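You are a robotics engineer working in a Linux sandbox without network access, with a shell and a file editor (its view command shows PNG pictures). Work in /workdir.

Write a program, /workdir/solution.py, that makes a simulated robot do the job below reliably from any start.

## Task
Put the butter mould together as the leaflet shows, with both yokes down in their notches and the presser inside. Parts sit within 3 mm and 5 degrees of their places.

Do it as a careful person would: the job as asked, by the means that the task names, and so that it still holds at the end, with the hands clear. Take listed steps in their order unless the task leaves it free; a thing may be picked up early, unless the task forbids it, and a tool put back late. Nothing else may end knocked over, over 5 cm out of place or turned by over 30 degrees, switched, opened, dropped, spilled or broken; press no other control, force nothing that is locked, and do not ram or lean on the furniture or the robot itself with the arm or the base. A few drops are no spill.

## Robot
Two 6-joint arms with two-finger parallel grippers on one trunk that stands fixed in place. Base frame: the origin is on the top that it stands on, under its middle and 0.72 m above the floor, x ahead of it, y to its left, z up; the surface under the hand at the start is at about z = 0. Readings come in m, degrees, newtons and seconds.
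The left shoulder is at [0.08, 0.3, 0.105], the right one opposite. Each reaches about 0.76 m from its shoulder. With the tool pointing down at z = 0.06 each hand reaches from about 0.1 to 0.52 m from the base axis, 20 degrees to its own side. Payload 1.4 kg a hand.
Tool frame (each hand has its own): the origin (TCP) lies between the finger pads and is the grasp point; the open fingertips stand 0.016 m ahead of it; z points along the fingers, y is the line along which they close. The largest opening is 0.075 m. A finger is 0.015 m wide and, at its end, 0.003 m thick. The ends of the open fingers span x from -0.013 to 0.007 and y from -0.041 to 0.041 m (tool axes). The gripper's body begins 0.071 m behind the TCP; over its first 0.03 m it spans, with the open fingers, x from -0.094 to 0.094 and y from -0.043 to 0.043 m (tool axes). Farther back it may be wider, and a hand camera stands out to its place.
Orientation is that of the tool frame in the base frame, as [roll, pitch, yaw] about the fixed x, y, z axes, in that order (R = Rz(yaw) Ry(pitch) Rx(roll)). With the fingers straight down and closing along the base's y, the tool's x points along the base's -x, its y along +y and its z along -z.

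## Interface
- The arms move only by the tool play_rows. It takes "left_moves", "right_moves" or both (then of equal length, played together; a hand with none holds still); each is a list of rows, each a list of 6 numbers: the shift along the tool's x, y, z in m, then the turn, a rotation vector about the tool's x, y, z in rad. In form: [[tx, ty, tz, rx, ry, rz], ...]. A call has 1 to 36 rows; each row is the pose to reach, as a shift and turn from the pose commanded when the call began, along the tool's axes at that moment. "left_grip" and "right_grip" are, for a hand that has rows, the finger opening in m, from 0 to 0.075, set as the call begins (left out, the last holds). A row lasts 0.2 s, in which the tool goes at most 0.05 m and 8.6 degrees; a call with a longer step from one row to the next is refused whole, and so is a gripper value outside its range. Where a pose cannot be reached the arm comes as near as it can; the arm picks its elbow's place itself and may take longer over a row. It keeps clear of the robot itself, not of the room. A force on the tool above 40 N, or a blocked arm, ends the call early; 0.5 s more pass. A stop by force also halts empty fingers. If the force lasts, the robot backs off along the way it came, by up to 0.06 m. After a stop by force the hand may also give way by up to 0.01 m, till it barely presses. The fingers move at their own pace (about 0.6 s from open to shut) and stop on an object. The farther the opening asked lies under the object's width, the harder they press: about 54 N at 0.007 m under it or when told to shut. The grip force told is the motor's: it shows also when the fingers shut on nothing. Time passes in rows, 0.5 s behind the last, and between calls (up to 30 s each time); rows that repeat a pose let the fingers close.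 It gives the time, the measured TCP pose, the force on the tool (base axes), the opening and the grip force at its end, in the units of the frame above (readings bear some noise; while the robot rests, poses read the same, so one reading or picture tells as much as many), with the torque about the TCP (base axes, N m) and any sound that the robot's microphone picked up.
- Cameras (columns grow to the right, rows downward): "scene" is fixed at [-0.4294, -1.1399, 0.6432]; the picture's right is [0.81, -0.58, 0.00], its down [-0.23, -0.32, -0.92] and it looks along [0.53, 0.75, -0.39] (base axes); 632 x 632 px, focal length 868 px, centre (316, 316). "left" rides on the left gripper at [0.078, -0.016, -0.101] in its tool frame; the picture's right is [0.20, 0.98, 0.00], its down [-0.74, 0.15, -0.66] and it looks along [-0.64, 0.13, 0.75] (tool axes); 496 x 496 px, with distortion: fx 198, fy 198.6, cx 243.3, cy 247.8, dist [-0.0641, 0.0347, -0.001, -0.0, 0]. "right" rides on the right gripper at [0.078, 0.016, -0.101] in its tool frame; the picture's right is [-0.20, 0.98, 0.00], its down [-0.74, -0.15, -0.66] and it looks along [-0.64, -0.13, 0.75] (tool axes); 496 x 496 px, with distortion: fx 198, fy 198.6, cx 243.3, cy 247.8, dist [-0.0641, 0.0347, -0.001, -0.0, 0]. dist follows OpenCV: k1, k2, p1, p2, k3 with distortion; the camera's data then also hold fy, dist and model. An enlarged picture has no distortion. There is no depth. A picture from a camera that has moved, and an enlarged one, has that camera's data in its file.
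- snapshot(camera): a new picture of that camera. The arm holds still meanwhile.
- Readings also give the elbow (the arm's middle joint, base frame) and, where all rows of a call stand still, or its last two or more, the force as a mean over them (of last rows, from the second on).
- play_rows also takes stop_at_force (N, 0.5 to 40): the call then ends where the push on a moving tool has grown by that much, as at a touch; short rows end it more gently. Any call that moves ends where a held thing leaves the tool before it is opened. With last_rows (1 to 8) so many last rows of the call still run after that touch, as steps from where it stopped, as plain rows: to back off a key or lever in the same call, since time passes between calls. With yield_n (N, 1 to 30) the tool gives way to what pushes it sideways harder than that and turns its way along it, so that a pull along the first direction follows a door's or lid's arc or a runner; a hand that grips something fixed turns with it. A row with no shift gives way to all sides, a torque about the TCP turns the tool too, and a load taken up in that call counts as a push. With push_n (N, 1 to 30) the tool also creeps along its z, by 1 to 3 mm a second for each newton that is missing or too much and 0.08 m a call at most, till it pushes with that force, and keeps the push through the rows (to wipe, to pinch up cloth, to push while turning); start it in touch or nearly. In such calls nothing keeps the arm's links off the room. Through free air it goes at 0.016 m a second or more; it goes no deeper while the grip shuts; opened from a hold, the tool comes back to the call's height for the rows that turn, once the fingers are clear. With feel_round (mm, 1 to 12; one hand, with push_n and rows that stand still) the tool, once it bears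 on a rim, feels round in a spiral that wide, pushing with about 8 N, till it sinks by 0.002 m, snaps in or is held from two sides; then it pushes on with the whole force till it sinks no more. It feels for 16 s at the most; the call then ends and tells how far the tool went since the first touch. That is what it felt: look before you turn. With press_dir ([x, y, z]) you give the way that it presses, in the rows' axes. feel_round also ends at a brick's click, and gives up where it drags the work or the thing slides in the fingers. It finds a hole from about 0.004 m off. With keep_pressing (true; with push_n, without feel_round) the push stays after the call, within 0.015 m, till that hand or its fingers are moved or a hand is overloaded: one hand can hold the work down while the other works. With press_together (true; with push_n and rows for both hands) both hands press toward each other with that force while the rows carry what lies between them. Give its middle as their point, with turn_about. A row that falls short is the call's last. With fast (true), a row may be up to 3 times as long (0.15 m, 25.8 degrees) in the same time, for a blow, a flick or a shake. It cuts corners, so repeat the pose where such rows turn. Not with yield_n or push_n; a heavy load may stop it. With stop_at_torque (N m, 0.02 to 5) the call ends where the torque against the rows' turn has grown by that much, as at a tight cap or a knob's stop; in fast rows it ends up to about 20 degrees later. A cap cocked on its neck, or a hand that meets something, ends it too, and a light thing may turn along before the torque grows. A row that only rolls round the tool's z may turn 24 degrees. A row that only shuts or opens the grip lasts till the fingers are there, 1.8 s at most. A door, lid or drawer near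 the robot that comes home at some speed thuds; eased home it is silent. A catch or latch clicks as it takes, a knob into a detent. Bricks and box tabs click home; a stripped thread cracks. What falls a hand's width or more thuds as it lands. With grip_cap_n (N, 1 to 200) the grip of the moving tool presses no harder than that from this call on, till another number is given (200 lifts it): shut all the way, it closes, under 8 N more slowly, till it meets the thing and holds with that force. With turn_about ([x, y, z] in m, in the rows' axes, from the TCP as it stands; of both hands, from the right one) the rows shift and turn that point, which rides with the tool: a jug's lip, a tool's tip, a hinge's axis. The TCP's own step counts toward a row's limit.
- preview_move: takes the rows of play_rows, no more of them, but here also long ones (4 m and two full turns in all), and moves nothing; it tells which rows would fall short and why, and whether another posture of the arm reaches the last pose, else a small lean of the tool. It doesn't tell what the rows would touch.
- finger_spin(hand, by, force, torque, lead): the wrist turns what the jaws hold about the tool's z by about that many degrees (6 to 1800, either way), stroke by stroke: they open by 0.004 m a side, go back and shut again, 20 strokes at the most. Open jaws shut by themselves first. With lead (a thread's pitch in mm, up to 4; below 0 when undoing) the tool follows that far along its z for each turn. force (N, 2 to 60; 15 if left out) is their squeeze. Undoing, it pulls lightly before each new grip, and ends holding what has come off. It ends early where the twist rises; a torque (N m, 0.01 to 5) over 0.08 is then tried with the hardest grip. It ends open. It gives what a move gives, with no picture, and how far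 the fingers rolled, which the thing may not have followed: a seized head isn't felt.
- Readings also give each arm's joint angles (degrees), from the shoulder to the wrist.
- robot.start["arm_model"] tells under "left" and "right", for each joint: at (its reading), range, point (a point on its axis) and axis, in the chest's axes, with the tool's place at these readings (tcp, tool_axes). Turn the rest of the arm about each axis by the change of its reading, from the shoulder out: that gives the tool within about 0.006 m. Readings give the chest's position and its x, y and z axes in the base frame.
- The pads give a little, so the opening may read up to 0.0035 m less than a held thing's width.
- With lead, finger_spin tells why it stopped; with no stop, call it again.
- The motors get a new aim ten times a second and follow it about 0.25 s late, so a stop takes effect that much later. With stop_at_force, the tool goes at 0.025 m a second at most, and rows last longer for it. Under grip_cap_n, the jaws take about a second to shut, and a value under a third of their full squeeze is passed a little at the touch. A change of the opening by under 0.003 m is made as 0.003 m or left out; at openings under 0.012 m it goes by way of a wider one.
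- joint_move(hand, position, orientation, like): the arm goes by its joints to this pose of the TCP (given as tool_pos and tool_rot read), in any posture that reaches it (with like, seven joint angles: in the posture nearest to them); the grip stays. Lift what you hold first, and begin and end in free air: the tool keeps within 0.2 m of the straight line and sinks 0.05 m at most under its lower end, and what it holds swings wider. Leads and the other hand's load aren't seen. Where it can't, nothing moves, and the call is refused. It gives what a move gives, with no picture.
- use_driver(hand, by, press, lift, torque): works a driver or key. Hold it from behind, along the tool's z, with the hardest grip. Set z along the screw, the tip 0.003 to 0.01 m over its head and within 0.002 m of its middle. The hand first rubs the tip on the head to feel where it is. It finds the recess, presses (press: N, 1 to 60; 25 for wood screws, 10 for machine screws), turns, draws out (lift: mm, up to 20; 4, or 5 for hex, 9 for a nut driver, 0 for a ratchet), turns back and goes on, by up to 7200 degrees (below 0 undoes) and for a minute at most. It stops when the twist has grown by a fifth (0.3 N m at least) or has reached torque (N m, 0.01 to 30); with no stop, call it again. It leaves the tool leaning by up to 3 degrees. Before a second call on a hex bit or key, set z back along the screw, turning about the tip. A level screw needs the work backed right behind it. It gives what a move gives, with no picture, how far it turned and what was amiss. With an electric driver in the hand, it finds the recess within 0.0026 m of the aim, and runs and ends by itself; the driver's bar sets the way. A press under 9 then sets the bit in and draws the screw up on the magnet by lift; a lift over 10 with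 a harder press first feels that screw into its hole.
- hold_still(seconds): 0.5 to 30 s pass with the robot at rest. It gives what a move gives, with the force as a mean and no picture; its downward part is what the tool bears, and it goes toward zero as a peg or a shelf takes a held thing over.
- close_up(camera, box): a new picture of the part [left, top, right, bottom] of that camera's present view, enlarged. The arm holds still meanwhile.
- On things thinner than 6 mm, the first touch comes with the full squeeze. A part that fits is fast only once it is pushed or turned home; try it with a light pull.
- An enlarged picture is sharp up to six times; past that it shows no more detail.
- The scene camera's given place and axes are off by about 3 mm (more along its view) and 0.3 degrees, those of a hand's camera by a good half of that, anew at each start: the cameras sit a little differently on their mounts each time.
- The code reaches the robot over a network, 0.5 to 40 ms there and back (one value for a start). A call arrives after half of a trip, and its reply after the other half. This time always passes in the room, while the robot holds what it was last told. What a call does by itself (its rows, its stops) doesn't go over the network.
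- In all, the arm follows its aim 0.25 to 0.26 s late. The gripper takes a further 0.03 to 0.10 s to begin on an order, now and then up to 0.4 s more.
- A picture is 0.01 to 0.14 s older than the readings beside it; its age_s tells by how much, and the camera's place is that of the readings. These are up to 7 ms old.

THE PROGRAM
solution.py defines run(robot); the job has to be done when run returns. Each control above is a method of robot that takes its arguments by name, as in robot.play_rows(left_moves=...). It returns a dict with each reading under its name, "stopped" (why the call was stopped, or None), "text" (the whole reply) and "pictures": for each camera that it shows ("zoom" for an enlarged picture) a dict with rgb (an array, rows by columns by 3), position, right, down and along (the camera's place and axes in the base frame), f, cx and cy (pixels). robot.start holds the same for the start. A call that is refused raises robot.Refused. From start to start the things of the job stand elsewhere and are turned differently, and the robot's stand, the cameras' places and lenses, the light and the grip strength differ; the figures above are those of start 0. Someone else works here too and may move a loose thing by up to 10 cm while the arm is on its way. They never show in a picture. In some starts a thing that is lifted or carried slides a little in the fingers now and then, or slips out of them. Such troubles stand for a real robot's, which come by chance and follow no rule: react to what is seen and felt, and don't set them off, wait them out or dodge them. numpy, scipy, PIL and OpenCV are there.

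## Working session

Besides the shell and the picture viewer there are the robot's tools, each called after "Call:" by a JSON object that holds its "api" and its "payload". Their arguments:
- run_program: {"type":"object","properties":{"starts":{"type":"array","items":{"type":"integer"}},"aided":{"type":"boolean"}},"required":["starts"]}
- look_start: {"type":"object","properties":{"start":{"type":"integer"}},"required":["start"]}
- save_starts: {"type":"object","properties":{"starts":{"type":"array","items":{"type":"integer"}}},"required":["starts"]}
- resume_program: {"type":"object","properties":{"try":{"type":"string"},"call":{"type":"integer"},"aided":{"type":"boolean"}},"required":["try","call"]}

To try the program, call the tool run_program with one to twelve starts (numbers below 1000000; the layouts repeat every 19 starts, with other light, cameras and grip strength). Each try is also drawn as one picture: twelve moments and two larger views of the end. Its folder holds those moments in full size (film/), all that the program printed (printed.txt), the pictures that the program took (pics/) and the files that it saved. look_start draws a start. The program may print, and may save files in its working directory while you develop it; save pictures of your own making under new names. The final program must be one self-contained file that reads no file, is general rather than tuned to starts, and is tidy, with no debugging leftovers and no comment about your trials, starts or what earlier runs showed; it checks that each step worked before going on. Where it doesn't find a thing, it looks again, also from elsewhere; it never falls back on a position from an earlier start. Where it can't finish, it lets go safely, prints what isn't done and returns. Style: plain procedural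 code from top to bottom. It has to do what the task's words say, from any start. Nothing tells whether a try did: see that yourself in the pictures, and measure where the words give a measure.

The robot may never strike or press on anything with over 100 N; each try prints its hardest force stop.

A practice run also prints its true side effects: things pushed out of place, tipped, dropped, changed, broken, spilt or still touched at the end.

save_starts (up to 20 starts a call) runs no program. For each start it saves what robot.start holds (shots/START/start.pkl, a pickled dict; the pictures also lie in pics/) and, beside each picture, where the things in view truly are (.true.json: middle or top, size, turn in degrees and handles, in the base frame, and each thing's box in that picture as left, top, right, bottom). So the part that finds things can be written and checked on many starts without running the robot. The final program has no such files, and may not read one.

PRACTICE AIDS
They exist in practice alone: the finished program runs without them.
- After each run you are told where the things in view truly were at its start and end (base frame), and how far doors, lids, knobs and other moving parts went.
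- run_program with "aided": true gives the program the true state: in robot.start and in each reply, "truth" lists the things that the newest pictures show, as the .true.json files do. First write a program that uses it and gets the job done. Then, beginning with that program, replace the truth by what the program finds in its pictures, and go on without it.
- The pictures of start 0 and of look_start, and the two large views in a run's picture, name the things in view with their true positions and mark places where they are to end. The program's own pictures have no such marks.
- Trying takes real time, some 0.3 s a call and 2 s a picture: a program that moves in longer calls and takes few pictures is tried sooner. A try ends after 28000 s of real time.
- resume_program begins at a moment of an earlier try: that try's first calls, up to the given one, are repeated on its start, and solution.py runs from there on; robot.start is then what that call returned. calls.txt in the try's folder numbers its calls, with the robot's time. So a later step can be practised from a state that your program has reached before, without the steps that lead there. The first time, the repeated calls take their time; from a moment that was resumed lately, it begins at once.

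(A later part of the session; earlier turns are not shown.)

```bash
cd /workdir; cat src/b_vision.py
```

```text
# ------------------------------------------------------------------ belief
# The belief holds the poses of the things, for each camera the offsets of its
# arm's joints and a further slack of its pose, and one covariance over all of
# these. A thing that is on a hand or on the base has its pose in that frame.

CAMERAS = HANDS + ("scene",)
SLOT = {key: np.arange(6) + 6 * i for i, key in enumerate(
    [(camera, part) for camera in CAMERAS for part in ("offset", "slack")] + list(THINGS))}


def spread(x, y, z, about_x, about_y, about_z, frame=np.eye(4)):
    """Covariance of a twist with these deviations along and about the axes of a frame."""
    deviations = np.array([x * MM, y * MM, z * MM, about_x * DEG, about_y * DEG, about_z * DEG])
    axes = np.kron(np.eye(2), frame[:3, :3])
    axes[:3, 3:] = np.cross(frame[:3, 3], frame[:3, :3].T).T
    return axes @ np.diag(deviations ** 2) @ axes.T


def lying_spread(pose, shift, yaw):
    """Covariance, in its own axes, of a thing that may shift and turn on the bench."""
    level = np.eye(4)
    level[:3, :3] = pose[:3, :3].T
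    return spread(shift, shift, 0.02 * shift, 0.02 * yaw, 0.02 * yaw, yaw, level)


SLACK = spread(2, 2, 2, 0.35, 0.35, 0.35)


def new_belief(arms):
    belief = {"pose": {}, "on": {}, "cov": np.eye(6 * len(SLOT)) * 1e-10,
              "offset": {camera: np.zeros(6) for camera in CAMERAS},
              "slack": {camera: np.zeros(6) for camera in CAMERAS}}
    for hand, arm in arms.items():
        to_joints = inv(jacobian(arm, arm["q"]))
        widen(belief, (hand, "offset"),
              to_joints @ spread(9, 9, 7, 3, 3, 3) @ to_joints.T + np.eye(6) * (0.3 * DEG) ** 2)
        widen(belief, (hand, "slack"), SLACK)
    widen(belief, ("scene", "slack"), spread(3, 3, 5, 0.3, 0.3, 0.3))
    return belief


def widen(belief, key, cov):
    belief["cov"][np.ix_(SLOT[key], SLOT[key])] += cov


def fade(belief, key, kept, cov):
    """Keep only this share of what is known of an unknown; the rest has this covariance."""
    belief["cov"][SLOT[key]] *= kept
    belief["cov"][:, SLOT[key]] *= kept
    widen(belief, key, (1 - kept ** 2) * cov)


def put(belief, name, pose, cov, on=None):
    belief["pose"][name] = pose
    belief["on"][name] = on
    fade(belief, name, 0, cov)


def corrected(belief, change):
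    belief = copy.deepcopy(belief)
    for camera, part in itertools.product(CAMERAS, ("offset", "slack")):
        belief[part][camera] += change[SLOT[camera, part]]
    for name, pose in belief["pose"].items():
        belief["pose"][name] = pose @ pose_of(change[SLOT[name]])
    return belief


def standing(belief):
    """The poses in the robot's frame of the things that no hand holds."""
    return {name: belief["pose"]["base"] @ pose if belief["on"][name] else pose
            for name, pose in belief["pose"].items() if belief["on"][name] not in HANDS}


def true_tool(belief, arm, q):
    return tool_at(arm, q + belief["offset"][arm["hand"]]) @ pose_of(belief["slack"][arm["hand"]])


def motor_joints(belief, arm, tool):
    """What the joints have to read for the tool to be truly at these poses."""
    return joints_for(arm, tool @ inv(pose_of(belief["slack"][arm["hand"]]))) - belief["offset"][arm["hand"]]


# ---------------------------------------------------------------- pictures

def camera_pose(picture):
    pose = np.eye(4)
    pose[:3, :3] = Rotation.from_matrix(np.transpose([picture[k] for k in ("right", "down", "along")])).as_matrix()
    pose[:3, 3] = picture["position"]
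    return pose


def as_tones(logs):
    return np.stack([logs.mean(-1), logs[..., 0] - logs[..., 2]], -1)


def make_view(belief, camera, picture, arms):
    """A picture with its camera, its tones against the bench, and what the robot leaves open of it."""
    colours = cv2.GaussianBlur(picture["rgb"].astype(np.float32), (0, 0), 0.7) + 12
    arm = arms.get(camera)
    view = {"camera": camera, "arms": copy.deepcopy(arms), "colours": colours, "given": camera_pose(picture),
            "f": picture["f"], "centre": np.array([picture["cx"], picture["cy"]]) - 0.5}
    hidden = np.zeros(colours.shape[:2], np.uint8)
    if arm:
        view["arms"][camera]["q"] = joints_for(arm, view["given"] @ inv(arm["mount"]))
        palm = corners([[-0.1, 0.021], [-0.058, 0.058], [-0.13, -0.066]])
        for points in fingers(arm["width"]) + [palm]:
            paint(hidden, view, moved(inv(arm["mount"]), points))
        rays = pixel_rays(view, np.indices(hidden.shape)[::-1].reshape(2, -1).T) @ arm["mount"][:3, :3].T
        hidden[(rays[:, 2] < -0.45 * rays[:, 0]).reshape(hidden.shape)] = 1
    for other in arms.values():
        if other is not arm:
            middles, radii = arm_balls(other, other["q"] + belief["offset"][other["hand"]], other["width"])
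            middles = moved(from_world(belief, view), np.vstack([middles, other["foot"][:3, 3]]))
            for middle, radius in zip(middles, [*radii, 0.06]):
                if middle[2] > 0.1:
                    cv2.circle(hidden, project(view, middle).astype(int), int(radius * view["f"] / middle[2]), 1, -1)
    view["open"] = cv2.erode(1 - hidden, np.ones((7, 7), np.uint8), borderValue=0) > 0
    tones = as_tones(np.log(colours))
    grey = view["open"] & (np.abs(tones[..., 1]) < 0.2) & (np.abs(tones[..., 0] - 4.6) < 0.5)
    view["tones"] = tones - (np.median(tones[grey], 0) if grey.sum() > 500 else np.float32([4.65, 0]))
    return view


def from_world(belief, view):
    """The pose of the robot's frame in that of the view's camera."""
    arm = view["arms"].get(view["camera"])
    if arm:
        return inv(true_tool(belief, arm, arm["q"]) @ arm["mount"])
    return inv(view["given"] @ pose_of(belief["slack"][view["camera"]]))


def project(view, points):
    return points[..., :2] / np.maximum(points[..., 2:], 0.01) * view["f"] + view["centre"]


def pixel_rays(view, pixels):
    return np.c_[(pixels - view["centre"]) / view["f"], np.ones(len(pixels))]


def paint(mask, view, points):
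    if points[:, 2].max() > 0.02:
        cv2.fillConvexPoly(mask, cv2.convexHull(project(view, points).round().astype(np.int32)), 1)


def lookup(layer, pixels):
    """Values of a layer at pixels; outside it, those of its rim."""
    column = np.clip(pixels[..., 0] + 0.5, 0, layer.shape[1] - 1).astype(int)
    row = np.clip(pixels[..., 1] + 0.5, 0, layer.shape[0] - 1).astype(int)
    return layer[row, column]


def in_camera(belief, view):
    """The poses of the known things in the camera's frame, and the direction of up."""
    world = from_world(belief, view)
    poses = {name: world @ pose for name, pose in standing(belief).items()}
    for arm in view["arms"].values():
        if arm["load"]:
            poses[arm["load"]] = world @ true_tool(belief, arm, arm["q"]) @ belief["pose"][arm["load"]]
    return poses, world[:3, 2]


def cast(poses, up, rays):
    """For rays from the camera: how far the first thing is, in ray lengths, and its tone there."""
    reach = np.full(len(rays), np.inf)
    tone = np.zeros((len(rays), 2))
    for name, pose in poses.items():
        shape = shape_of(name)
        eye = inv(pose)[:3, 3]
        pace = 1 / (rays @ pose[:3, :3] + 1e-12)
        ends = (shape["bounds"] - eye[:, None]) * pace[:, :, None]
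        near = np.flatnonzero(ends.min(2).max(1).clip(0) < ends.max(2).min(1))
        ends = (shape["boxes"] - eye[:, None]) * pace[near, None, :, None]
        entries = ends.min(3)
        entry = entries.max(2)
        entry[(entry > ends.max(3).min(2)) | (entry < 0)] = np.inf
        first = entry.argmin(1)
        hit = entry.min(1) < reach[near]
        which = near[hit]
        axis = entries[hit, first[hit]].argmax(1)
        reach[which] = entry.min(1)[hit]
        lit = (-np.sign(pace[which, axis]) * (up @ pose[:3, :3])[axis]).clip(0)
        if name == "base":
            lit *= eye[2] + reach[which] / pace[which, 2] > 0.02
        top, upright, red = shape["tone"]
        tone[which] = np.c_[upright + (top - upright) * lit, np.full(len(which), red)]
    return reach, tone


def visible_edges(belief, view, names):
    """The edge samples of these things that should show, with the step in tone across each."""
    poses, up = in_camera(belief, view)
    edges = {"name": [], "index": [], "step": [], "axis": [], "fellows": [], "own": []}
    for name in names:
        shape, pose = shape_of(name), poses[name]
        points = moved(pose, shape["points"] + 0.1 * MM * shape["outward"])
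        pixels = project(view, points)
        # The near half of what a hand holds lies before its fingers.
        own = (belief["on"][name] == view["camera"]) & (moved(belief["pose"][name], shape["points"])[:, 0] > 15 * MM)
        own &= ((pixels > 8) & (pixels < len(view["open"]) - 8)).all(1)
        index = np.flatnonzero((points[:, 2] > 0.03) & (own | lookup(view["open"], pixels)))
        index = index[cast(poses, up, points[index])[0] > 1]
        pixels, normals, _ = edge_geometry(view, pose, shape, index)
        step = np.zeros((len(index), 2))
        for shown, scene in ((True, poses), (False, {name: pose})):
            rows = lookup(view["open"], pixels) == shown
            for way in BOTH:
                step[rows] += way * cast(scene, up, pixel_rays(view, (pixels + way * 1.3 * normals)[rows]))[1]
        strong = norm(step, axis=1) > 0.25
        index = index[strong]
        edges["name"] += [name] * len(index)
        edges["index"] += list(index)
        edges["step"] += list(step[strong])
        edges["axis"] += list(shape["along"][index].argmax(1))
        edges["fellows"] += list(np.bincount(shape["edge"][index])[shape["edge"][index]])
        edges["own"] += list(own[index])
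    return {key: np.array(values) for key, values in edges.items()}


def edge_geometry(view, pose, shape, index):
    """Pixels and normals of edge samples, and how a shift of the sample moves it along the normal."""
    points = moved(pose, shape["points"][index])
    pixels = project(view, points)
    along = project(view, points + MM * shape["along"][index] @ pose[:3, :3].T) - pixels
    normals = along[:, ::-1] * [1, -1] / (norm(along, axis=1, keepdims=True) + 1e-9)
    depth = np.maximum(points[:, 2:], 0.01)
    return pixels, normals, np.c_[normals, -(normals * points[:, :2] / depth).sum(1)] * view["f"] / depth


def linearise(belief, view, edges):
    """Pixels and normals of the edges, and their motion along the normals with each unknown."""
    poses, _ = in_camera(belief, view)
    count, camera = len(edges["name"]), view["camera"]
    carrier = inv(view["arms"][camera]["mount"]) if camera in HANDS else np.eye(4)
    pixels, normals, slope = np.zeros((count, 2)), np.zeros((count, 2)), np.zeros((count, 6 * len(SLOT)))
    for name in np.unique(edges["name"]):
        rows = np.flatnonzero(edges["name"] == name)
        shape, pose, index = shape_of(name), poses[name], edges["index"][rows]
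        pixels[rows], normals[rows], pull = edge_geometry(view, pose, shape, index)
        movers = [(name, pose, 1), ((camera, "slack"), carrier, -1)]
        on = belief["on"][name]
        if on:
            movers.append(((on, "slack") if on in HANDS else on, pose @ inv(belief["pose"][name]), 1))
        for key, frame, sign in movers:
            along = sign * pull @ frame[:3, :3]
            lever = moved(inv(frame) @ pose, shape["points"][index])
            slope[np.ix_(rows, SLOT[key])] += np.c_[along, np.cross(lever, along)]
    for hand, arm in view["arms"].items():
        slope[:, SLOT[hand, "offset"]] = slope[:, SLOT[hand, "slack"]] @ jacobian(arm, arm["q"])
    return pixels, normals, slope


def profiles(view, edges, pixels, normals, reach):
    """Along each normal, every half pixel within reach: the gradient in the expected direction."""
    offsets = np.arange(-2 * reach - 1, 2 * reach + 2) / 2
    line = pixels[:, None] + offsets[:, None] * normals[:, None]
    colours = 0
    for aside in (-1.2, 0, 1.2):
        spots = (line + aside * (normals[:, ::-1] * [1, -1])[:, None]).astype(np.float32)
        colours += cv2.remap(view["colours"], spots, None, cv2.INTER_CUBIC, borderMode=cv2.BORDER_REPLICATE)
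    # A logarithm would shift an edge toward its dark side, so short profiles are only scaled.
    tones = as_tones(np.log(colours.clip(1)) if reach > 5 else colours / colours.mean(1, keepdims=True))
    direction = edges["step"] * [0.7, 1]
    direction /= norm(direction, axis=1, keepdims=True)
    shown = lookup(view["open"], line[:, 1:-1]) | edges["own"][:, None]
    return ((tones[:, 2:] - tones[:, :-2]) * direction[:, None]).sum(2) * shown


def ridges(gradient):
    return (gradient > 0.02) & (gradient >= maximum_filter1d(gradient, 5, axis=1))


def rough_change(belief, view, edges, rows, unknowns, rng):
    """Search some unknowns, within their covariance, for the change that best lays these edges on the picture's."""
    change = np.zeros(6 * len(SLOT))
    if len(rows) < 25:
        return change
    rows = rng.permutation(rows)[:350]
    edges = {key: values[rows] for key, values in edges.items()}
    pixels, normals, slope = linearise(belief, view, edges)
    root = np.linalg.cholesky(belief["cov"][np.ix_(unknowns, unknowns)] + 1e-12 * np.eye(len(unknowns)))
    slope = slope[:, unknowns] @ root
    doubt = np.percentile(norm(slope, axis=1), 80)
    if doubt < 0.8:
        return change
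    reach = int(min(4 * doubt + 4, 70))
    gradient = profiles(view, edges, pixels, normals, reach)
    marks = ridges(gradient) * (gradient / 0.07).clip(0, 1)
    marks[:, [0, -1]] = 0
    tries = rng.normal(size=(2500, len(unknowns))) * 1.2
    tries[0] = 0
    for scatter in (0.45, 0.28, 0.17, 0.1, 0.06, 0.04):
        blur = 2 * max(0.7, 0.8 * scatter * doubt)
        worth = (gaussian_filter1d(marks, blur, axis=1) * blur * 2.5).clip(0, 1).astype(np.float32)
        bins = (2 * (tries @ slope.T + reach) + 0.5).clip(0, 4 * reach).astype(int)
        score = worth[np.arange(len(rows)), bins].mean(1) - 1.4 * (tries ** 2).sum(1) / len(rows)
        best = tries[np.argsort(-score)[:30]]
        tries = np.vstack([best, np.zeros(len(unknowns)),
                           np.repeat(best, 25, 0) + scatter * rng.normal(size=(750, len(unknowns)))])
    change[unknowns] = root @ best[0]
    return change


def nearest_ridges(view, edges, pixels, normals, reach):
    """How far along its normal each edge lies in the picture, and how clearly it shows."""
    gradient = profiles(view, edges, pixels, normals, reach + 1)
    offsets = np.arange(-2 * reach - 2, 2 * reach + 3) / 2
    worth = ridges(gradient) * gradient.clip(0, 0.15) * np.exp(-(offsets / reach) ** 2)
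    peak = worth[:, 1:-1].argmax(1) + 1
    before, top, after = (gradient[np.arange(len(peak)), peak + i] for i in (-1, 0, 1))
    fine = (0.25 * (before - after) / np.minimum(before - 2 * top + after, -1e-6)).clip(-0.5, 0.5)
    return offsets[peak] + fine, (top / 0.06).clip(0, 1) * (worth[:, 1:-1].max(1) > 0)


def share_found(found, axes):
    """The share of a thing's edges that were found; less if those of one direction are mostly missing."""
    by_axis = [found[axes == axis].mean() + 0.3 for axis in range(3) if (axes == axis).sum() >= 20]
    return min([found.sum() / max(len(found), 1)] + by_axis)


def match(prior, view, names, rng):
    """The belief after matching these things to the view, and for each: edges in view, and the share found."""
    nothing = copy.deepcopy(prior), {name: (0, 0.0) for name in names}
    edges = visible_edges(prior, view, names)
    if len(edges["name"]) < 10:
        return nothing
    rows = np.flatnonzero([prior["on"][name] not in HANDS for name in edges["name"]])
    change = rough_change(prior, view, edges, rows, np.r_[SLOT[view["camera"], "offset"], SLOT[view["camera"], "slack"]], rng)
    edges = visible_edges(corrected(prior, change), view, names)
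    for name in sorted(names):
        rows = np.flatnonzero([name in (other, prior["on"][other]) for other in edges["name"]])
        on = prior["on"][name]
        unknowns = np.r_[SLOT[name], SLOT[on, "slack"]] if on in HANDS and on != view["camera"] else SLOT[name]
        change += rough_change(corrected(prior, change), view, edges, rows, unknowns, rng)

    stiffness = inv(prior["cov"])
    for step, reach in enumerate((4, 3, 3, 2, 2, 2, 2)):
        belief = corrected(prior, change)
        if step in (0, 3):
            edges = visible_edges(belief, view, names)
            if len(edges["name"]) < 10:
                return nothing
        pixels, normals, slope = linearise(belief, view, edges)
        offset, clear = nearest_ridges(view, edges, pixels, normals, reach)
        # The samples of one edge share most of their error. The bevels of a part
        # close to the lens, and the leaflet's print, pass for their edges.
        blur = np.where(edges["own"], 2, 1) * np.where(edges["name"] == "leaflet", 2.2, 1)
        weight = clear / (1 + (3.5 * offset / reach) ** 2) / (0.4 + 0.1 * edges["fellows"]) / blur ** 4
        total = stiffness + slope.T @ (slope * weight[:, None])
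        change += np.linalg.solve(total, slope.T @ (weight * offset) - stiffness @ change)
    belief = corrected(prior, change)
    belief["cov"] = (inv(total) + inv(total).T) / 2
    found = (np.abs(offset) < np.where(edges["own"], 1.7, 1)) & (clear > 0.5)
    each = {name: edges["name"] == name for name in names}
    return belief, {name: (rows.sum(), share_found(found[rows], edges["axis"][rows])) for name, rows in each.items()}


def group_of(belief, name):
    """The things that go together under this name, with their poses in its frame."""
    return {name: np.eye(4), **{other: pose for other, pose in belief["pose"].items() if belief["on"][other] == name}}


def tally(seen, names):
    """How many edge samples of these things are in view, and the share of them found."""
    count = sum(seen[name][0] for name in names)
    return count, sum(seen[name][0] * seen[name][1] for name in names) / max(count, 1)


def loosened(belief, names):
    """The belief with room for these things to have been pushed, or to have slid in the fingers."""
    belief = copy.deepcopy(belief)
    for name in names:
        pose = belief["pose"][name]
        if belief["on"][name]:
            widen(belief, name, spread(5, 0, 5, 0, 7, 0, inv(pose)))
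        else:
            widen(belief, name, lying_spread(pose, 10, 6) + spread(0, 0, 0, 4 * (kind_of(name) in ("side", "end")), 0, 0))
    return belief


def update(state, view):
    """Take a view into the belief, and note in it which things it confirms and which it contradicts."""
    prior, camera = state["belief"], view["camera"]
    names = [name for name in prior["pose"] if name != "leaflet" or not state["surveyed"]]

    def share(seen, name):
        return tally(seen, group_of(prior, name))[1]

    def below(limit, count):
        return [name for name in names if tally(seen, group_of(prior, name))[0] >= count and share(seen, name) < limit]

    attempts = []
    while len(attempts) < 5 and not any(tally(seen, names)[1] > 0.7 for _, seen in attempts):
        attempts.append(match(prior, view, names, state["rng"]))
    belief, seen = max(attempts, key=lambda attempt: tally(attempt[1], names)[1])
    count, overall = tally(seen, names)
    if count > 150 and overall > 0.65:
        state["trusted"].add(camera)
    if camera not in state["trusted"]:
        view.update(seen=seen, confirms=set(), denies=set())
        return
    doubtful = [name for name in below(0.7, 40) if name not in FIXED and prior["on"][name] in (None, camera)]
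    if doubtful:
        again = match(loosened(prior, doubtful), view, names, state["rng"])[1]
        shifted = [name for name in doubtful if share(again, name) > max(share(seen, name) + 0.2, 0.7)]
        if shifted:
            prior = loosened(prior, shifted)
            belief, seen = match(prior, view, names, state["rng"])
    astray = {member for name in below(0.5, 20) for member in group_of(prior, name)}
    if astray:
        belief, again = match(prior, view, [name for name in names if name not in astray], state["rng"])
        seen.update(again)
    state["belief"] = belief
    view.update(seen=seen, confirms={name for name in names if name not in astray and seen[name][0] >= 25},
                denies={name for name in astray if seen[name][0] >= 40})


# ------------------------------------------------------------------ search

def outline_pairs(group, rest, face, margin):
    """Points just inside and just outside the faces of a resting group that look this way, and their tones."""
    inner, outer, tones = [], [], []
    for member, pose in group.items():
        shape, pose = shape_of(member), rest @ pose
        points, outward = moved(pose, shape["points"]), shape["outward"] @ pose[:3, :3].T
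        rim = (points @ face > (points @ face).max() - 3 * MM) & (outward @ face > 0.5)
        for along in shape["along"].T:
            index = np.flatnonzero(rim & (along > 0))
            index = index[np.linspace(0, len(index) - 1, min(len(index), 14)).astype(int)]
            flat = (outward[index] - face) * margin
            inner += list(points[index] - flat)
            outer += list(points[index] + flat)
            tones += [shape["tone"][::2]] * len(index)
    return np.array(inner), np.array(outer), np.array(tones)


def explained(belief, view, but=()):
    """The pixels that known things cover."""
    mask = np.zeros(view["open"].shape, np.uint8)
    for name, pose in in_camera(belief, view)[0].items():
        if name not in but:
            for box in shape_of(name)["boxes"]:
                paint(mask, view, moved(pose, corners(box)))
    return mask > 0


def likely_poses(belief, view, group, rest):
    """The poses on the bench at which the view best shows the outline of a resting group of things."""
    world = from_world(belief, view)
    free = view["open"] & ~explained(belief, view, group)
    layers = np.dstack([cv2.GaussianBlur(view["tones"], (0, 0), 0.8), free]).astype(np.float32)
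    if "leaflet" in group:
        inner, outer, tones = outline_pairs(group, rest, rest[:3, 2], 9 * MM)
        spots, yaws = corners([np.arange(0.36, 0.7, 0.01), np.arange(-0.7, 0.7, 0.01), [0]]), np.arange(-36, 37, 3)
    else:
        inner, outer, tones = outline_pairs(group, rest, np.eye(3)[2], 3.5 * MM)
        spots, yaws = corners([np.arange(0.04, 0.66, 0.005), np.arange(-0.8, 0.8, 0.005), [0]]), np.arange(-88, 89, 4)
        middle = lookup(layers, project(view, moved(world, spots + [0, 0, inner[:, 2].min()])))
        spots = spots[(middle[:, 1] > 0.25) & (middle[:, 2] > 0)][:30000]
    if len(spots) == 0:
        return []
    origins = moved(world, spots).astype(np.float32)[:, None]
    score = np.zeros((len(yaws), len(spots)))
    for i, yaw in enumerate(yaws):
        axes = (world @ turn(z=yaw))[:3, :3].T
        a, b = (cv2.remap(layers, project(view, origins + points @ axes).astype(np.float32), None, cv2.INTER_NEAREST)
                for points in (inner, outer))
        suits = (np.abs(a[..., 0] - tones[:, 0]) < 0.55) & (np.abs(a[..., 1] - tones[:, 1]) < 0.35) & (a[..., 2] > 0)
        score[i] = (suits * ((a - b)[..., :2].max(2) / 0.2).clip(0, 1)).mean(1)
    poses = []
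    while len(poses) < 4 and score.max() > 0.3:
        i, j = np.unravel_index(score.argmax(), score.shape)
        poses.append(at(*spots[j] / MM) @ turn(z=yaws[i]) @ rest)
        score[np.ix_(np.abs((yaws - yaws[i] + 90) % 180 - 90) < 20, norm(spots - spots[j], axis=1) < 0.018)] = 0
    return poses


def tone_share(belief, view, name):
    """The share of a thing's visible surface that has about its tone in the view."""
    poses, up = in_camera(belief, view)
    shape = shape_of(name)
    inside = np.random.default_rng(0).uniform(*shape["bounds"].T, size=(400, 3))
    rays = moved(poses[name], inside)
    reach, tone = cast(poses, up, rays)
    mine = np.isfinite(reach) & (cast({name: poses[name]}, up, rays)[0] <= reach) & lookup(view["open"], project(view, rays))
    error = np.abs(lookup(view["tones"], project(view, rays[mine])) - tone[mine])
    return (error < [0.6, 0.35]).all(1).sum() / max(mine.sum(), 1)


def search(state, view, name, rest):
    """Seek a thing that rests like this all over a view, and take it into the belief if it is there."""
    best, best_share = None, 0.55 if name == "leaflet" else 0.68
    group = {**group_of(state["belief"], name), **IN_RACK.get(name, {})}
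    for pose in likely_poses(state["belief"], view, group, rest):
        trial = copy.deepcopy(state["belief"])
        for member, local in group.items():
            if trial["on"].get(member) != "base":
                put(trial, member, pose @ local, lying_spread(pose @ local, 10, 3))
        trial, seen = match(trial, view, list(group), state["rng"])
        count, share = tally(seen, group)
        expected = sum(len(shape_of(member)["points"]) for member in group)
        if share > best_share and count > 0.2 * expected and tone_share(trial, view, name) > 0.65:
            best, best_share = trial, share
    if best:
        state["belief"] = best
    return best is not None


def relocate(state, view, name):
    """Seek a thing that is not where it was, or has not been seen yet."""
    rest = LEAFLET_LEAN if name == "leaflet" else levelled(state["belief"]["pose"].get(name, np.eye(4)), 0)
    return search(state, view, name, at(*-rest[:3, 3] / MM) @ rest)
```

```bash
cd /workdir; cat src/c_motion.py src/d_plan.py
```

```text
# ------------------------------------------------------------------ motion
# An arm's "q" is what its joints read and its "aim" what they are told. A
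# joint only moves once its aim leads it by its friction's worth.

FRICTION = np.array([0.38, 1.4, 0.85, 0.62, 0.75, 0.6]) * DEG
STIFFNESS = np.array([80, 80, 80, 10, 10, 10])


def tool_reading(reply, hand):
    return at(*np.divide(reply[hand + "_tool_pos"], MM)) @ turn(*reply[hand + "_tool_rot"])


def take_readings(arm, reply):
    arm["q"] = joints_for(arm, tool_reading(reply, arm["hand"]))
    arm["width"] = reply[arm["hand"] + "_grip_width"]


def new_arm(start, hand):
    foot = np.array(start["arm_model"][hand]["point"][0]) * [1, 1, 0] + start["chest position"]
    arm = {"hand": hand, "foot": at(*foot / MM), "load": None,
           "lag": {1: FRICTION.copy(), -1: FRICTION.copy()},
           "mount": inv(tool_reading(start, hand)) @ camera_pose(start["pictures"][hand])}
    take_readings(arm, start)
    arm["pictured"] = arm["q"]
    return arm


def anchor(state, arm):
    """Aim the arm at the pose that it has, so that its aim is known."""
    arm["aim"] = arm["q"].clip(JOINT_LOW, JOINT_HIGH)
    tool = tool_at(arm, arm["aim"])
    angles = Rotation.from_matrix(tool[:3, :3]).as_euler("xyz", degrees=True)
    take_readings(arm, state["robot"].joint_move(hand=arm["hand"], position=tool[:3, 3].tolist(),
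                                                 orientation=angles.tolist()))


def stepped(arm, path, pace):
    """A path of joint angles after its first, in steps no longer than this share of a row's limit."""
    steps = []
    for a, b in zip(path[:-1], path[1:]):
        tools = tool_at(arm, np.linspace(a, b, 9))
        twists = 8 * twist_of(inv(tools[:-1]) @ tools[1:])
        rows = max(norm(twists[:, :3], axis=1).max() / 0.047, norm(twists[:, 3:], axis=1).max() / (8 * DEG))
        steps += list(np.linspace(a, b, int(rows / pace) + 2)[1:])
    return np.array(steps)


def holds(arm, name):
    """Whether the fingers stand as far apart as this part is thick."""
    return abs(arm["width"] / MM + 1 - GRIPS[kind_of(name)][0]) < 4


def held_pose(state, arm):
    """Where the part in the hand is, in the robot's frame."""
    return true_tool(state["belief"], arm, arm["q"]) @ state["belief"]["pose"][arm["load"]]


def play(state, arm, aims, opening=None):
    """Send the aim through these joint angles, a row each."""
    hand = arm["hand"]
    aims = stepped(arm, [arm["aim"], *np.clip(aims, JOINT_LOW, JOINT_HIGH)], 1)
    grip = {} if opening is None else {hand + "_grip": float(opening)}
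    for first in range(0, len(aims), 36):
        part = aims[first:first + 36]
        rows = twist_of(inv(tool_at(arm, arm["aim"])) @ tool_at(arm, part))
        reply = state["robot"].play_rows(**{hand + "_moves": rows.tolist()}, **grip)
        arm["aim"] = part[-1]
        take_readings(arm, reply)
        if reply["stopped"] or "short" in reply["text"]:
            anchor(state, arm)
        name = arm["load"]
        if name and not holds(arm, name):
            put(state["belief"], name, levelled(held_pose(state, arm), 0), lying_spread(np.eye(4), 10, 6))
            state["lost"].add(name)
            arm["load"] = None
            raise Setback(f"{name} has left the fingers")
        if reply["stopped"]:
            raise Setback(f"the {hand} arm was stopped: {reply['stopped']}")


def leading(arm, path):
    """The aims that take the joints along a path in spite of their friction."""
    way = (np.diff([arm["q"], *path], axis=0) / (0.04 * DEG)).clip(-1, 1)
    return path + way * np.where(way > 0, arm["lag"][1], arm["lag"][-1])


def glide(state, arm, path, pace, opening=None):
    """Move through free air along a path of joint angles, and learn how far the joints trail their aim."""
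    path = stepped(arm, [arm["q"], *path], pace)
    aims = leading(arm, path)
    play(state, arm, [*aims, aims[-1]], opening)
    stretch = path[-1] - path[max(len(path) - 4, 0)]
    for way, lag in arm["lag"].items():
        moving = (way * stretch > 1.2 * DEG) & (way * (aims[-1] - path[-1]) > 0)
        lag += 0.3 * moving * ((way * (arm["aim"] - arm["q"])).clip(0, 2.2 * FRICTION) - lag)


def settle(state, arm, tool, point, tolerance):
    """Bring the tool to a pose by small moves of the joints that are worth it.

    The tolerance holds for a frame that is fixed to the tool. Gives the error that is left there, in tolerances.
    """
    tolerance = np.array(tolerance) * ([MM] * 3 + [DEG] * 3)
    for moves_left in range(4, -1, -1):
        error = twist_of(inv(true_tool(state["belief"], arm, arm["q"]) @ point) @ tool @ point) / tolerance
        if np.abs(error).max() < 1 or not moves_left:
            break
        slope = jacobian(arm, arm["q"], point) / tolerance[:, None]
        scatter = (norm(slope, axis=0) * 0.22 * FRICTION) ** 2
        room = JOINT_LOW - arm["q"], JOINT_HIGH - arm["q"]
        options = []
        for moving in itertools.product((0, 1), repeat=6):
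            change = (np.linalg.lstsq(slope * moving, error, rcond=None)[0] * moving).clip(*room)
            options.append((norm(slope @ change - error) ** 2 + scatter @ moving, tuple(change)))
        change = np.array(min(options)[1])
        if not change.any():
            break
        aim = leading(arm, [arm["q"] + change])[0]
        play(state, arm, [*np.linspace(arm["aim"], aim, 4)[1:], aim])
    return np.abs(error).max()


def set_fingers(state, arm, opening):
    play(state, arm, [arm["aim"]] * 4, opening)


def relax(state, arm):
    """Take the strain off what the hand holds or touches."""
    play(state, arm, np.linspace(arm["aim"], arm["q"], 4)[1:])


def pressing(arm, q, point):
    """How far the joints have to be led for each newton that a point fixed to the tool presses down."""
    return -(tool_at(arm, q) @ point)[2, :3] @ jacobian(arm, q, point)[:3] / STIFFNESS


def frame_around(state, camera, spot):
    """The part of a camera's picture that shows the surroundings of a spot, or else all of it."""
    lens, arm = state["lenses"][camera], state["arms"].get(camera)
    size = np.array(lens["rgb"].shape[1::-1])
    if spot is not None:
        pose = true_tool(state["belief"], arm, arm["q"]) @ arm["mount"] if arm else camera_pose(lens)
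        x, y, depth = moved(inv(pose), spot[None])[0]
        half = min(0.16 * lens["f"] / max(depth, 0.01), size.min() / 2)
        middle = (np.array([x, y]) * lens["f"] / max(depth, 0.01) + [lens["cx"], lens["cy"]]).clip(half, size - half)
        return [int(v) for v in (*middle - half, *middle + half)]
    return [0, 0, int(size[0]), int(size[1])]


def look(state, camera, spot=None):
    """Take a picture into the belief, allowing for what may have changed since the last one."""
    belief = state["belief"]
    picture = state["robot"].close_up(camera=camera, box=frame_around(state, camera, spot))["pictures"]["zoom"]
    for hand, arm in state["arms"].items():
        kept = np.exp(-0.05 - norm(arm["q"] - arm["pictured"]) / (60 * DEG))
        belief["slack"][hand] *= kept
        fade(belief, (hand, "slack"), kept, SLACK)
        arm["pictured"] = arm["q"]
    for name, pose in belief["pose"].items():
        if belief["on"][name] in HANDS:
            widen(belief, name, spread(0.2, 0.05, 0.2, 0.05, 0.2, 0.05, inv(pose)))
        elif name in seated(state, "side"):
            widen(belief, name, spread(0, 0, 0, 0.3, 0, 0))
        elif belief["on"][name] is None and name not in FIXED:
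            widen(belief, name, lying_spread(pose, 0.3, 0.2))
    view = make_view(belief, camera, picture, state["arms"])
    update(state, view)
    loose = [name for name in THINGS if state["belief"]["on"].get(name) is None]
    state["lost"] = (state["lost"] | view["denies"] & set(loose) - set(FIXED)) - view["confirms"]
    for name in loose:
        if name in state["lost"] and camera in state["trusted"] and relocate(state, view, name):
            state["lost"].remove(name)
    return view


# --------------------------------------------------------------- obstacles

CELL = 0.01
FAR_BENCH = np.arange(0.45, 0.85, CELL), np.arange(-0.85, 0.85, CELL)
CLUTTER_HEIGHT = 0.16
SAFE_HEIGHT = 0.105


def note_bench(state, view):
    """Note which cells of the bench's far part a view shows bare, and which covered by something unknown."""
    belief = state["belief"]
    pixels = project(view, moved(from_world(belief, view), corners([*FAR_BENCH, [0]])))
    known = cv2.dilate(explained(belief, view).astype(np.uint8), np.ones((9, 9), np.uint8)) > 0
    shown = lookup(view["open"] & ~known, pixels)
    bright, red = lookup(view["tones"], pixels).T
    bare = (np.abs(red) < 0.17) & (bright < 0.3)
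    state["bare"] = state["bare"] | shown & bare
    state["covered"] = state["covered"] | shown & ~bare
    blocked = (state["covered"] & ~state["bare"]).reshape(len(FAR_BENCH[0]), -1).astype(np.uint8)
    blocked = cv2.morphologyEx(blocked, cv2.MORPH_OPEN, np.ones((3, 3), np.uint8))
    blocked[-1] = 1
    state["free"] = distance_transform_edt(1 - blocked) * CELL


def obstacles(state, arm, but):
    """Boxes, as pose and half sizes, for the things and the robot's own posts."""
    posts = [(at(z=250), [60, 60, 250]), (arm["foot"] @ at(z=-50), [50, 50, 60])]
    posts += [(other["foot"] @ at(z=150), [75, 75, 260]) for other in state["arms"].values() if other is not arm]
    boxes = [(pose, np.array(half) * MM) for pose, half in posts]
    for name, pose in standing(state["belief"]).items():
        if name not in but:
            for box in shape_of(name)["hull"]:
                boxes.append((pose @ at(*box.mean(1) / MM), np.ptp(box, axis=1) / 2 + 8 * MM * (name == "leaflet")))
    return boxes


def distances(state, boxes, points):
    """How far points are from the nearest box or unknown thing."""
    flat = points.reshape(-1, 3)
    cells = (flat[:, [1, 0]] - [FAR_BENCH[1][0], FAR_BENCH[0][0]]) / CELL
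    aside = lookup(state["free"], cells) + (FAR_BENCH[0][0] - flat[:, 0]).clip(0) - 15 * MM
    nearest = np.hypot(aside.clip(0), (flat[:, 2] - CLUTTER_HEIGHT).clip(0))
    flat = flat.astype(np.float32).T
    for pose, half in boxes:
        local = inv(pose).astype(np.float32)
        beyond = np.abs(local[:3, :3] @ flat + local[:3, 3:]) - half[:, None].astype(np.float32)
        nearest = np.minimum(nearest, norm(beyond.clip(0), axis=0) + beyond.max(0).clip(None, 0))
    return nearest.reshape(points.shape[:-1])


def clearance(state, arm, q, opening, load=None, but=()):
    """At each of these joint readings, the gap between the arm, with any points that it carries, and the room."""
    points, radii = arm_balls(arm, q + state["belief"]["offset"][arm["hand"]], opening)
    if load is not None:
        points = np.concatenate([points, moved(true_tool(state["belief"], arm, q), load)], -2)
        radii = np.r_[radii, np.zeros(len(load))]
    return (np.minimum(distances(state, obstacles(state, arm, but), points), points[..., 2]) - radii).min(-1)


def load_points(state, arm):
    name = arm["load"]
    return moved(state["belief"]["pose"][name], shape_of(name)["skin"]) if name else None


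# ------------------------------------------------------------------ travel

def lifted(arm, q):
    """Joint angles with the tool above its pose at q, nearer to the shoulder or not."""
    tool = tool_at(arm, q)
    inward = (arm["foot"] - tool)[:2, 3]
    shifts = [at(*inward / norm(inward) * back, up) for up in (0, 30, 60, 100, 150) for back in (0, 40, 90) if up >= back / 2]
    options = joints_for(arm, np.array(shifts) @ tool).clip(JOINT_LOW + 2 * DEG, JOINT_HIGH - 2 * DEG)
    return [q, *options[np.isfinite(options).all(1)][1:]]


def lowest(state, arm, q):
    """The height of the lowest point of the hand and of what it holds."""
    points = FINGER if arm["load"] is None else np.vstack([FINGER, load_points(state, arm)])
    return moved(true_tool(state["belief"], arm, q), points)[..., 2].min()


def route(state, arm, goal, opening):
    """The joint angles through which the arm best gets to a goal: clear of everything, and high if it can."""
    load = load_points(state, arm)

    def gaps(a, b):
        line = np.vstack([a, stepped(arm, [a, b], 0.35)])
        return clearance(state, arm, line, opening, load)

    def leads_out(end, via):
        line = gaps(end, via)
        return line.min() > min(line[0] - 2 * MM, 15 * MM)

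    starts, ends = ([via for via in lifted(arm, end) if leads_out(end, via)] for end in (arm["q"], goal))
    pairs = sorted(itertools.product(starts, ends), key=lambda pair: norm(pair[0] - arm["q"]) + norm(pair[1] - goal))
    best, best_worth = None, 0
    for a, b in pairs:
        too_low = 0.1 * max(SAFE_HEIGHT - lowest(state, arm, np.linspace(a, b, 5)), 0)
        if min(clearance(state, arm, np.array([a, b]), opening, load).min(), 35 * MM) - too_low > best_worth:
            gap = min(gaps(a, b).min(), 35 * MM)
            if gap > 6 * MM and gap - too_low > best_worth:
                best, best_worth = [a, b, goal], gap - too_low
    if best is None:
        raise Setback(f"the {arm['hand']} arm has no clear way")
    return best


# ------------------------------------------------------------------ grasps
# For each kind of part: its thickness between the fingers, the opening that
# the fingers come and go with, and how far they rise from it.

GRIPS = {"side": (12, 30, 60), "end": (10, 28, 60), "yoke": (14, 30, 40), "presser": (26, 46, 52)}


def grasps(kind):
    """Poses of the tool in a part's frame, and what each costs."""
    spins = range(0, 360, 20) if kind == "presser" else (0, 180)
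    shifts = {"side": (0, -25, 25), "end": (0, -7, 7), "yoke": (0,), "presser": (0,)}[kind]
    poses, costs = [], []
    for about, shift, tilt in itertools.product(spins, shifts, range(-40, 41, 8)):
        tip = 16 * np.cos(tilt * DEG) + 4 * abs(np.sin(tilt * DEG))
        height = {"side": 52, "end": 54, "yoke": 28 + tip, "presser": 86}[kind]
        poses.append(at(shift, 0, height) @ turn(y=180 + tilt, z=about))
        costs.append((tilt / 35) ** 2 + 0.5 * (shift != 0))
    return np.array(poses), np.array(costs)


def reach_cost(state, arm, tools, room=3 * DEG):
    """For paths of tool poses: their joint readings and a cost that grows toward the limits of reach."""
    q = motor_joints(state["belief"], arm, tools)
    spare = np.nan_to_num(np.minimum(q - JOINT_LOW, JOINT_HIGH - q), nan=-1).min((-1, -2))
    stretch = np.nan_to_num((55 - q[..., 2].min(-1) / DEG).clip(0) / 15)
    return q, np.where(spare > room, 3 * DEG / spare.clip(DEG) + stretch ** 2, np.inf)


def path_cost(state, arm, tools, opening, but=(), room=3 * DEG):
    """The cost of reach and of narrow gaps for paths of tool poses; infinite where one cannot be taken."""
    q, cost = reach_cost(state, arm, tools, room)
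    for i in np.flatnonzero(np.isfinite(cost)):
        gap = clearance(state, arm, q[i], opening, but=but).min()
        cost[i] += 4 * MM / gap if gap > room / DEG * MM / 2 else np.inf
    return cost


def approach(kind, pose):
    """The poses through which a part is taken from a pose, or set down at it, from the top down."""
    return np.array([at(z=GRIPS[kind][2] * share) for share in (1, 0.66, 0.33, 0)]) @ pose[..., None, :, :]


def taking_cost(state, arm, name, pose, holds):
    """For each grasp, the cost of coming down on a part at this pose."""
    kind = kind_of(name)
    return path_cost(state, arm, approach(kind, pose) @ holds[:, None], GRIPS[kind][1] * MM, [name])


def body_clear(kind, holds):
    """Which grasps keep all of the hand but the fingers off the part itself."""
    balls = LINK_BALLS[3]
    beyond = np.abs(moved(holds, balls[:, :3])[:, :, None] - SHAPES[kind]["hull"].mean(2)) - np.ptp(SHAPES[kind]["hull"], axis=2) / 2
    return (norm(beyond.clip(0), axis=3).min(2) - balls[:, 3]).min(1) > 8 * MM


# -------------------------------------------------------------- ways to fit
# The fits are closer than the arm is exact. So each part comes in askew and
# off to one side, and is then drawn against what it has to lie along. A way has
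# a point of the part, the mirrorings that it allows, and that point's steps
# from its place: x, y, z, turns about x, y, z, newtons pressed down, and rows.

EITHER_END = [(1, 1), (-1, 1)]
ANY_CORNER = list(itertools.product(BOTH, BOTH))
WAYS = {
    # A lower corner dips into the groove and is drawn to the groove's wall and end.
    "side": ((92, 6, 0), ANY_CORNER, [
        (-5, -4, 22, -6, 2.5, 0, 0, 0), (-5, -4, 11, -6, 2.5, 0, 0, 4), (-5, -4, 8, -6, 2.5, 0, 2, 3),
        (-4, 9, 7, -6, 2.5, 0, 2, 6), (-2, 7, 4, -1, 2.5, 0, 1.5, 5), (13, 2, 4, 0, 2, 0, 0.5, 7),
        (11, 1, 2, 0, 0, 0, 2, 4)]),
    # One edge enters its housing askew and is the hinge for the other; the sides give way and close on it.
    "end": ((33.4, -5, 0), EITHER_END, [
        (-4, 5, 88, 0, 0, 45, 0, 0), (-4, 5, 63, 0, 0, 45, 0, 6), (1.5, 5, 63, 0, 0, 45, 0, 3),
        (1.5, 2.5, 63, 0, 0, 30, 0, 4), (1.5, -0.5, 63, 0, 0, 20, 0, 3), (1.5, -3, 63, 0, 0, 3, 0, 6),
        (0, -3, 61, 0, 0, 2, 0, 3), (0, -2, 58, 0, 0, -3, 0, 7), (0, 0, 54, 0, 0, 0, 0, 4)]),
    # One leg hooks behind a side, the other follows, and the bar slides along the sides into the notches.
    "yoke": ((42.5, 0, 0), EITHER_END, [
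        (6, -6, 43, 0, 11, 0, 0, 0), (6, -6, 22, 0, 11, 0, 0, 6), (-2.5, -6, 22, 0, 11, 0, 0, 4),
        (-1.5, -6, 18, 0, 0, 0, 0, 5), (0, -6, 8, -6, 0, 0, 2, 6), (0, 6, 6, -6, 0, 0, 2, 8)]),
    # A corner dips into the mould and is drawn into the mould's corner.
    "presser": ((54, 29, 0), ANY_CORNER, [
        (-6, -6, 80, -9, 5, 0, 0, 0), (-6, -6, 61, -9, 5, 0, 1, 6), (3, 3, 60, -9, 5, 0, 1, 4),
        (2, 2, 54, 0, 0, 0, 1, 6), (0, 0, 44, 0, 0, 0, 0, 3)]),
}


def way_of(kind, mirror, every_row=False):
    """The poses of a part in the frame of its place along its mirrored way, and the forces that press it down."""
    point, _, steps = WAYS[kind]
    sx, sy = mirror
    point = at(*np.multiply(point, (sx, sy, 1)))
    steps = np.array(steps) * (sx, sy, 1, sy, sx, sx * sy, 1, 1)
    if every_row:
        steps = np.vstack([np.linspace(a, b, int(b[7]) + 1)[1:] for a, b in zip(steps[:-1], steps[1:])])
    return np.array([point @ at(*step[:3]) @ turn(*step[3:6]) @ inv(point) for step in steps]), steps[:, 6]


def seated(state, kind):
    return [name for name, on in state["belief"]["on"].items() if on == "base" and kind_of(name) == kind]


def free_seats(state, kind):
    """The places in the base's frame that are still empty for this kind."""
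    taken = [state["belief"]["pose"][name] for name in seated(state, kind)]
    return [seat for seat in SEATS[kind] if all(norm((seat - pose)[:2, 3]) > 0.02 for pose in taken)]


def fitting_costs(state, arm, name, holds, room=3 * DEG):
    """The choices of place, way round and mirroring for a part, and the cost of each with each grasp."""
    kind, base = kind_of(name), state["belief"]["pose"]["base"]
    choices = list(itertools.product(free_seats(state, kind), SAME[kind], WAYS[kind][1]))
    beside = [name] + (["end 1", "end 2"] if kind == "yoke" else [])
    costs = []
    for seat, same, mirror in choices:
        poses = np.concatenate([base @ seat @ way_of(kind, mirror)[0], approach(kind, base @ seat)]) @ same
        costs.append(path_cost(state, arm, poses @ holds[:, None], (GRIPS[kind][0] + 4) * MM, beside, room))
    return choices, np.array(costs)


def resting_spots(state, arm, name):
    """Upright poses on the bench, with room around them, at which a part can wait for a new grasp."""
    spots = corners([np.arange(140, 480, 20), np.arange(-520, 521, 26), np.arange(0, 360, 20)])
    poses = np.array([at(x, y) for x, y, _ in spots]) @ spin(2, spots[:, 2] * DEG)
    box = shape_of(name)["bounds"]
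    outline = corners([np.linspace(*box[0], 7), box[1], [0.015]])
    return poses[distances(state, obstacles(state, arm, [name]), moved(poses, outline)).min(1) > 30 * MM]


def best_spot(state, arm, name, holds, costs, onward):
    """Where to stand a part, held in one of these grasps, so that it can be taken anew and fitted.

    onward gives for each hand the cost of fitting with each of the kind's grasps. Gives cost, grasp's index and pose.
    """
    kind = kind_of(name)
    spots = resting_spots(state, arm, name)
    ends = approach(kind, spots)[:, [0, -1]]
    usual = grasps(kind)[0]

    def cheapest(options):
        options = sorted(options, key=lambda option: option[0])[:14]
        table = np.array([cost + reach_cost(state, who, ends @ hold)[1] for cost, who, hold, _ in options])
        return table.min(0), [options[i] for i in table.argmin(0)]

    down = [(cost, arm, holds[i], i) for i, cost in enumerate(costs) if np.isfinite(cost)]
    up = [(cost, state["arms"][hand], usual[i], i) for hand in onward for i, cost in enumerate(onward[hand]) if np.isfinite(cost)]
    best = np.inf, None, None
    if down and up and len(spots):
        (down_cost, down), (up_cost, up) = cheapest(down), cheapest(up)
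        total = down_cost + up_cost + norm((spots - state["belief"]["pose"]["base"])[:, :2, 3], axis=1)
        for i in np.argsort(total)[:60]:
            if total[i] < best[0]:
                cost = sum(cost + taking_cost(state, who, name, spots[i], hold[None])[0] for cost, who, hold, _ in (down[i], up[i]))
                best = min(best, (cost, down[i][3], spots[i]), key=lambda option: option[0])
    return best


def onward_costs(state, name):
    """For each hand, the cost of fitting a part with each of its kind's grasps."""
    holds, costs = grasps(kind_of(name))
    costs = np.where(body_clear(kind_of(name), holds), costs, np.inf)
    return {hand: costs + fitting_costs(state, arm, name, holds)[1].min(0) for hand, arm in state["arms"].items()}


def choose_grasp(state, names):
    """The part, arm and grasp to go on with: one that allows fitting at once, or else standing the part nearer."""
    holds, own = grasps(kind_of(names[0]))
    own = np.where(body_clear(kind_of(names[0]), holds), own, np.inf)
    direct, detours = [], []
    onward = {name: onward_costs(state, name) for name in names}
    taking = {(name, hand): taking_cost(state, arm, name, state["belief"]["pose"][name], holds)
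              + [state["tried"].count((name, hand, index)) for index in range(len(holds))]
              for name in names for hand, arm in state["arms"].items()}
    for (name, hand), cost in taking.items():
        cost = cost + onward[name][hand]
        direct.append((cost.min(), name, hand, cost.argmin()))
    if min(direct)[0] > 6:
        for (name, hand), cost in taking.items():
            cost, index, _ = best_spot(state, state["arms"][hand], name, holds, cost + own, onward[name])
            detours.append((cost + 3, name, hand, index or 0))
    cost, name, hand, index = min(direct + detours)
    if not np.isfinite(cost):
        state["lost"].update(names)
        raise Setback(f"no grasp found for {' or '.join(names)}")
    state["tried"].append((name, hand, index))
    return name, state["arms"][hand], holds[index]
```

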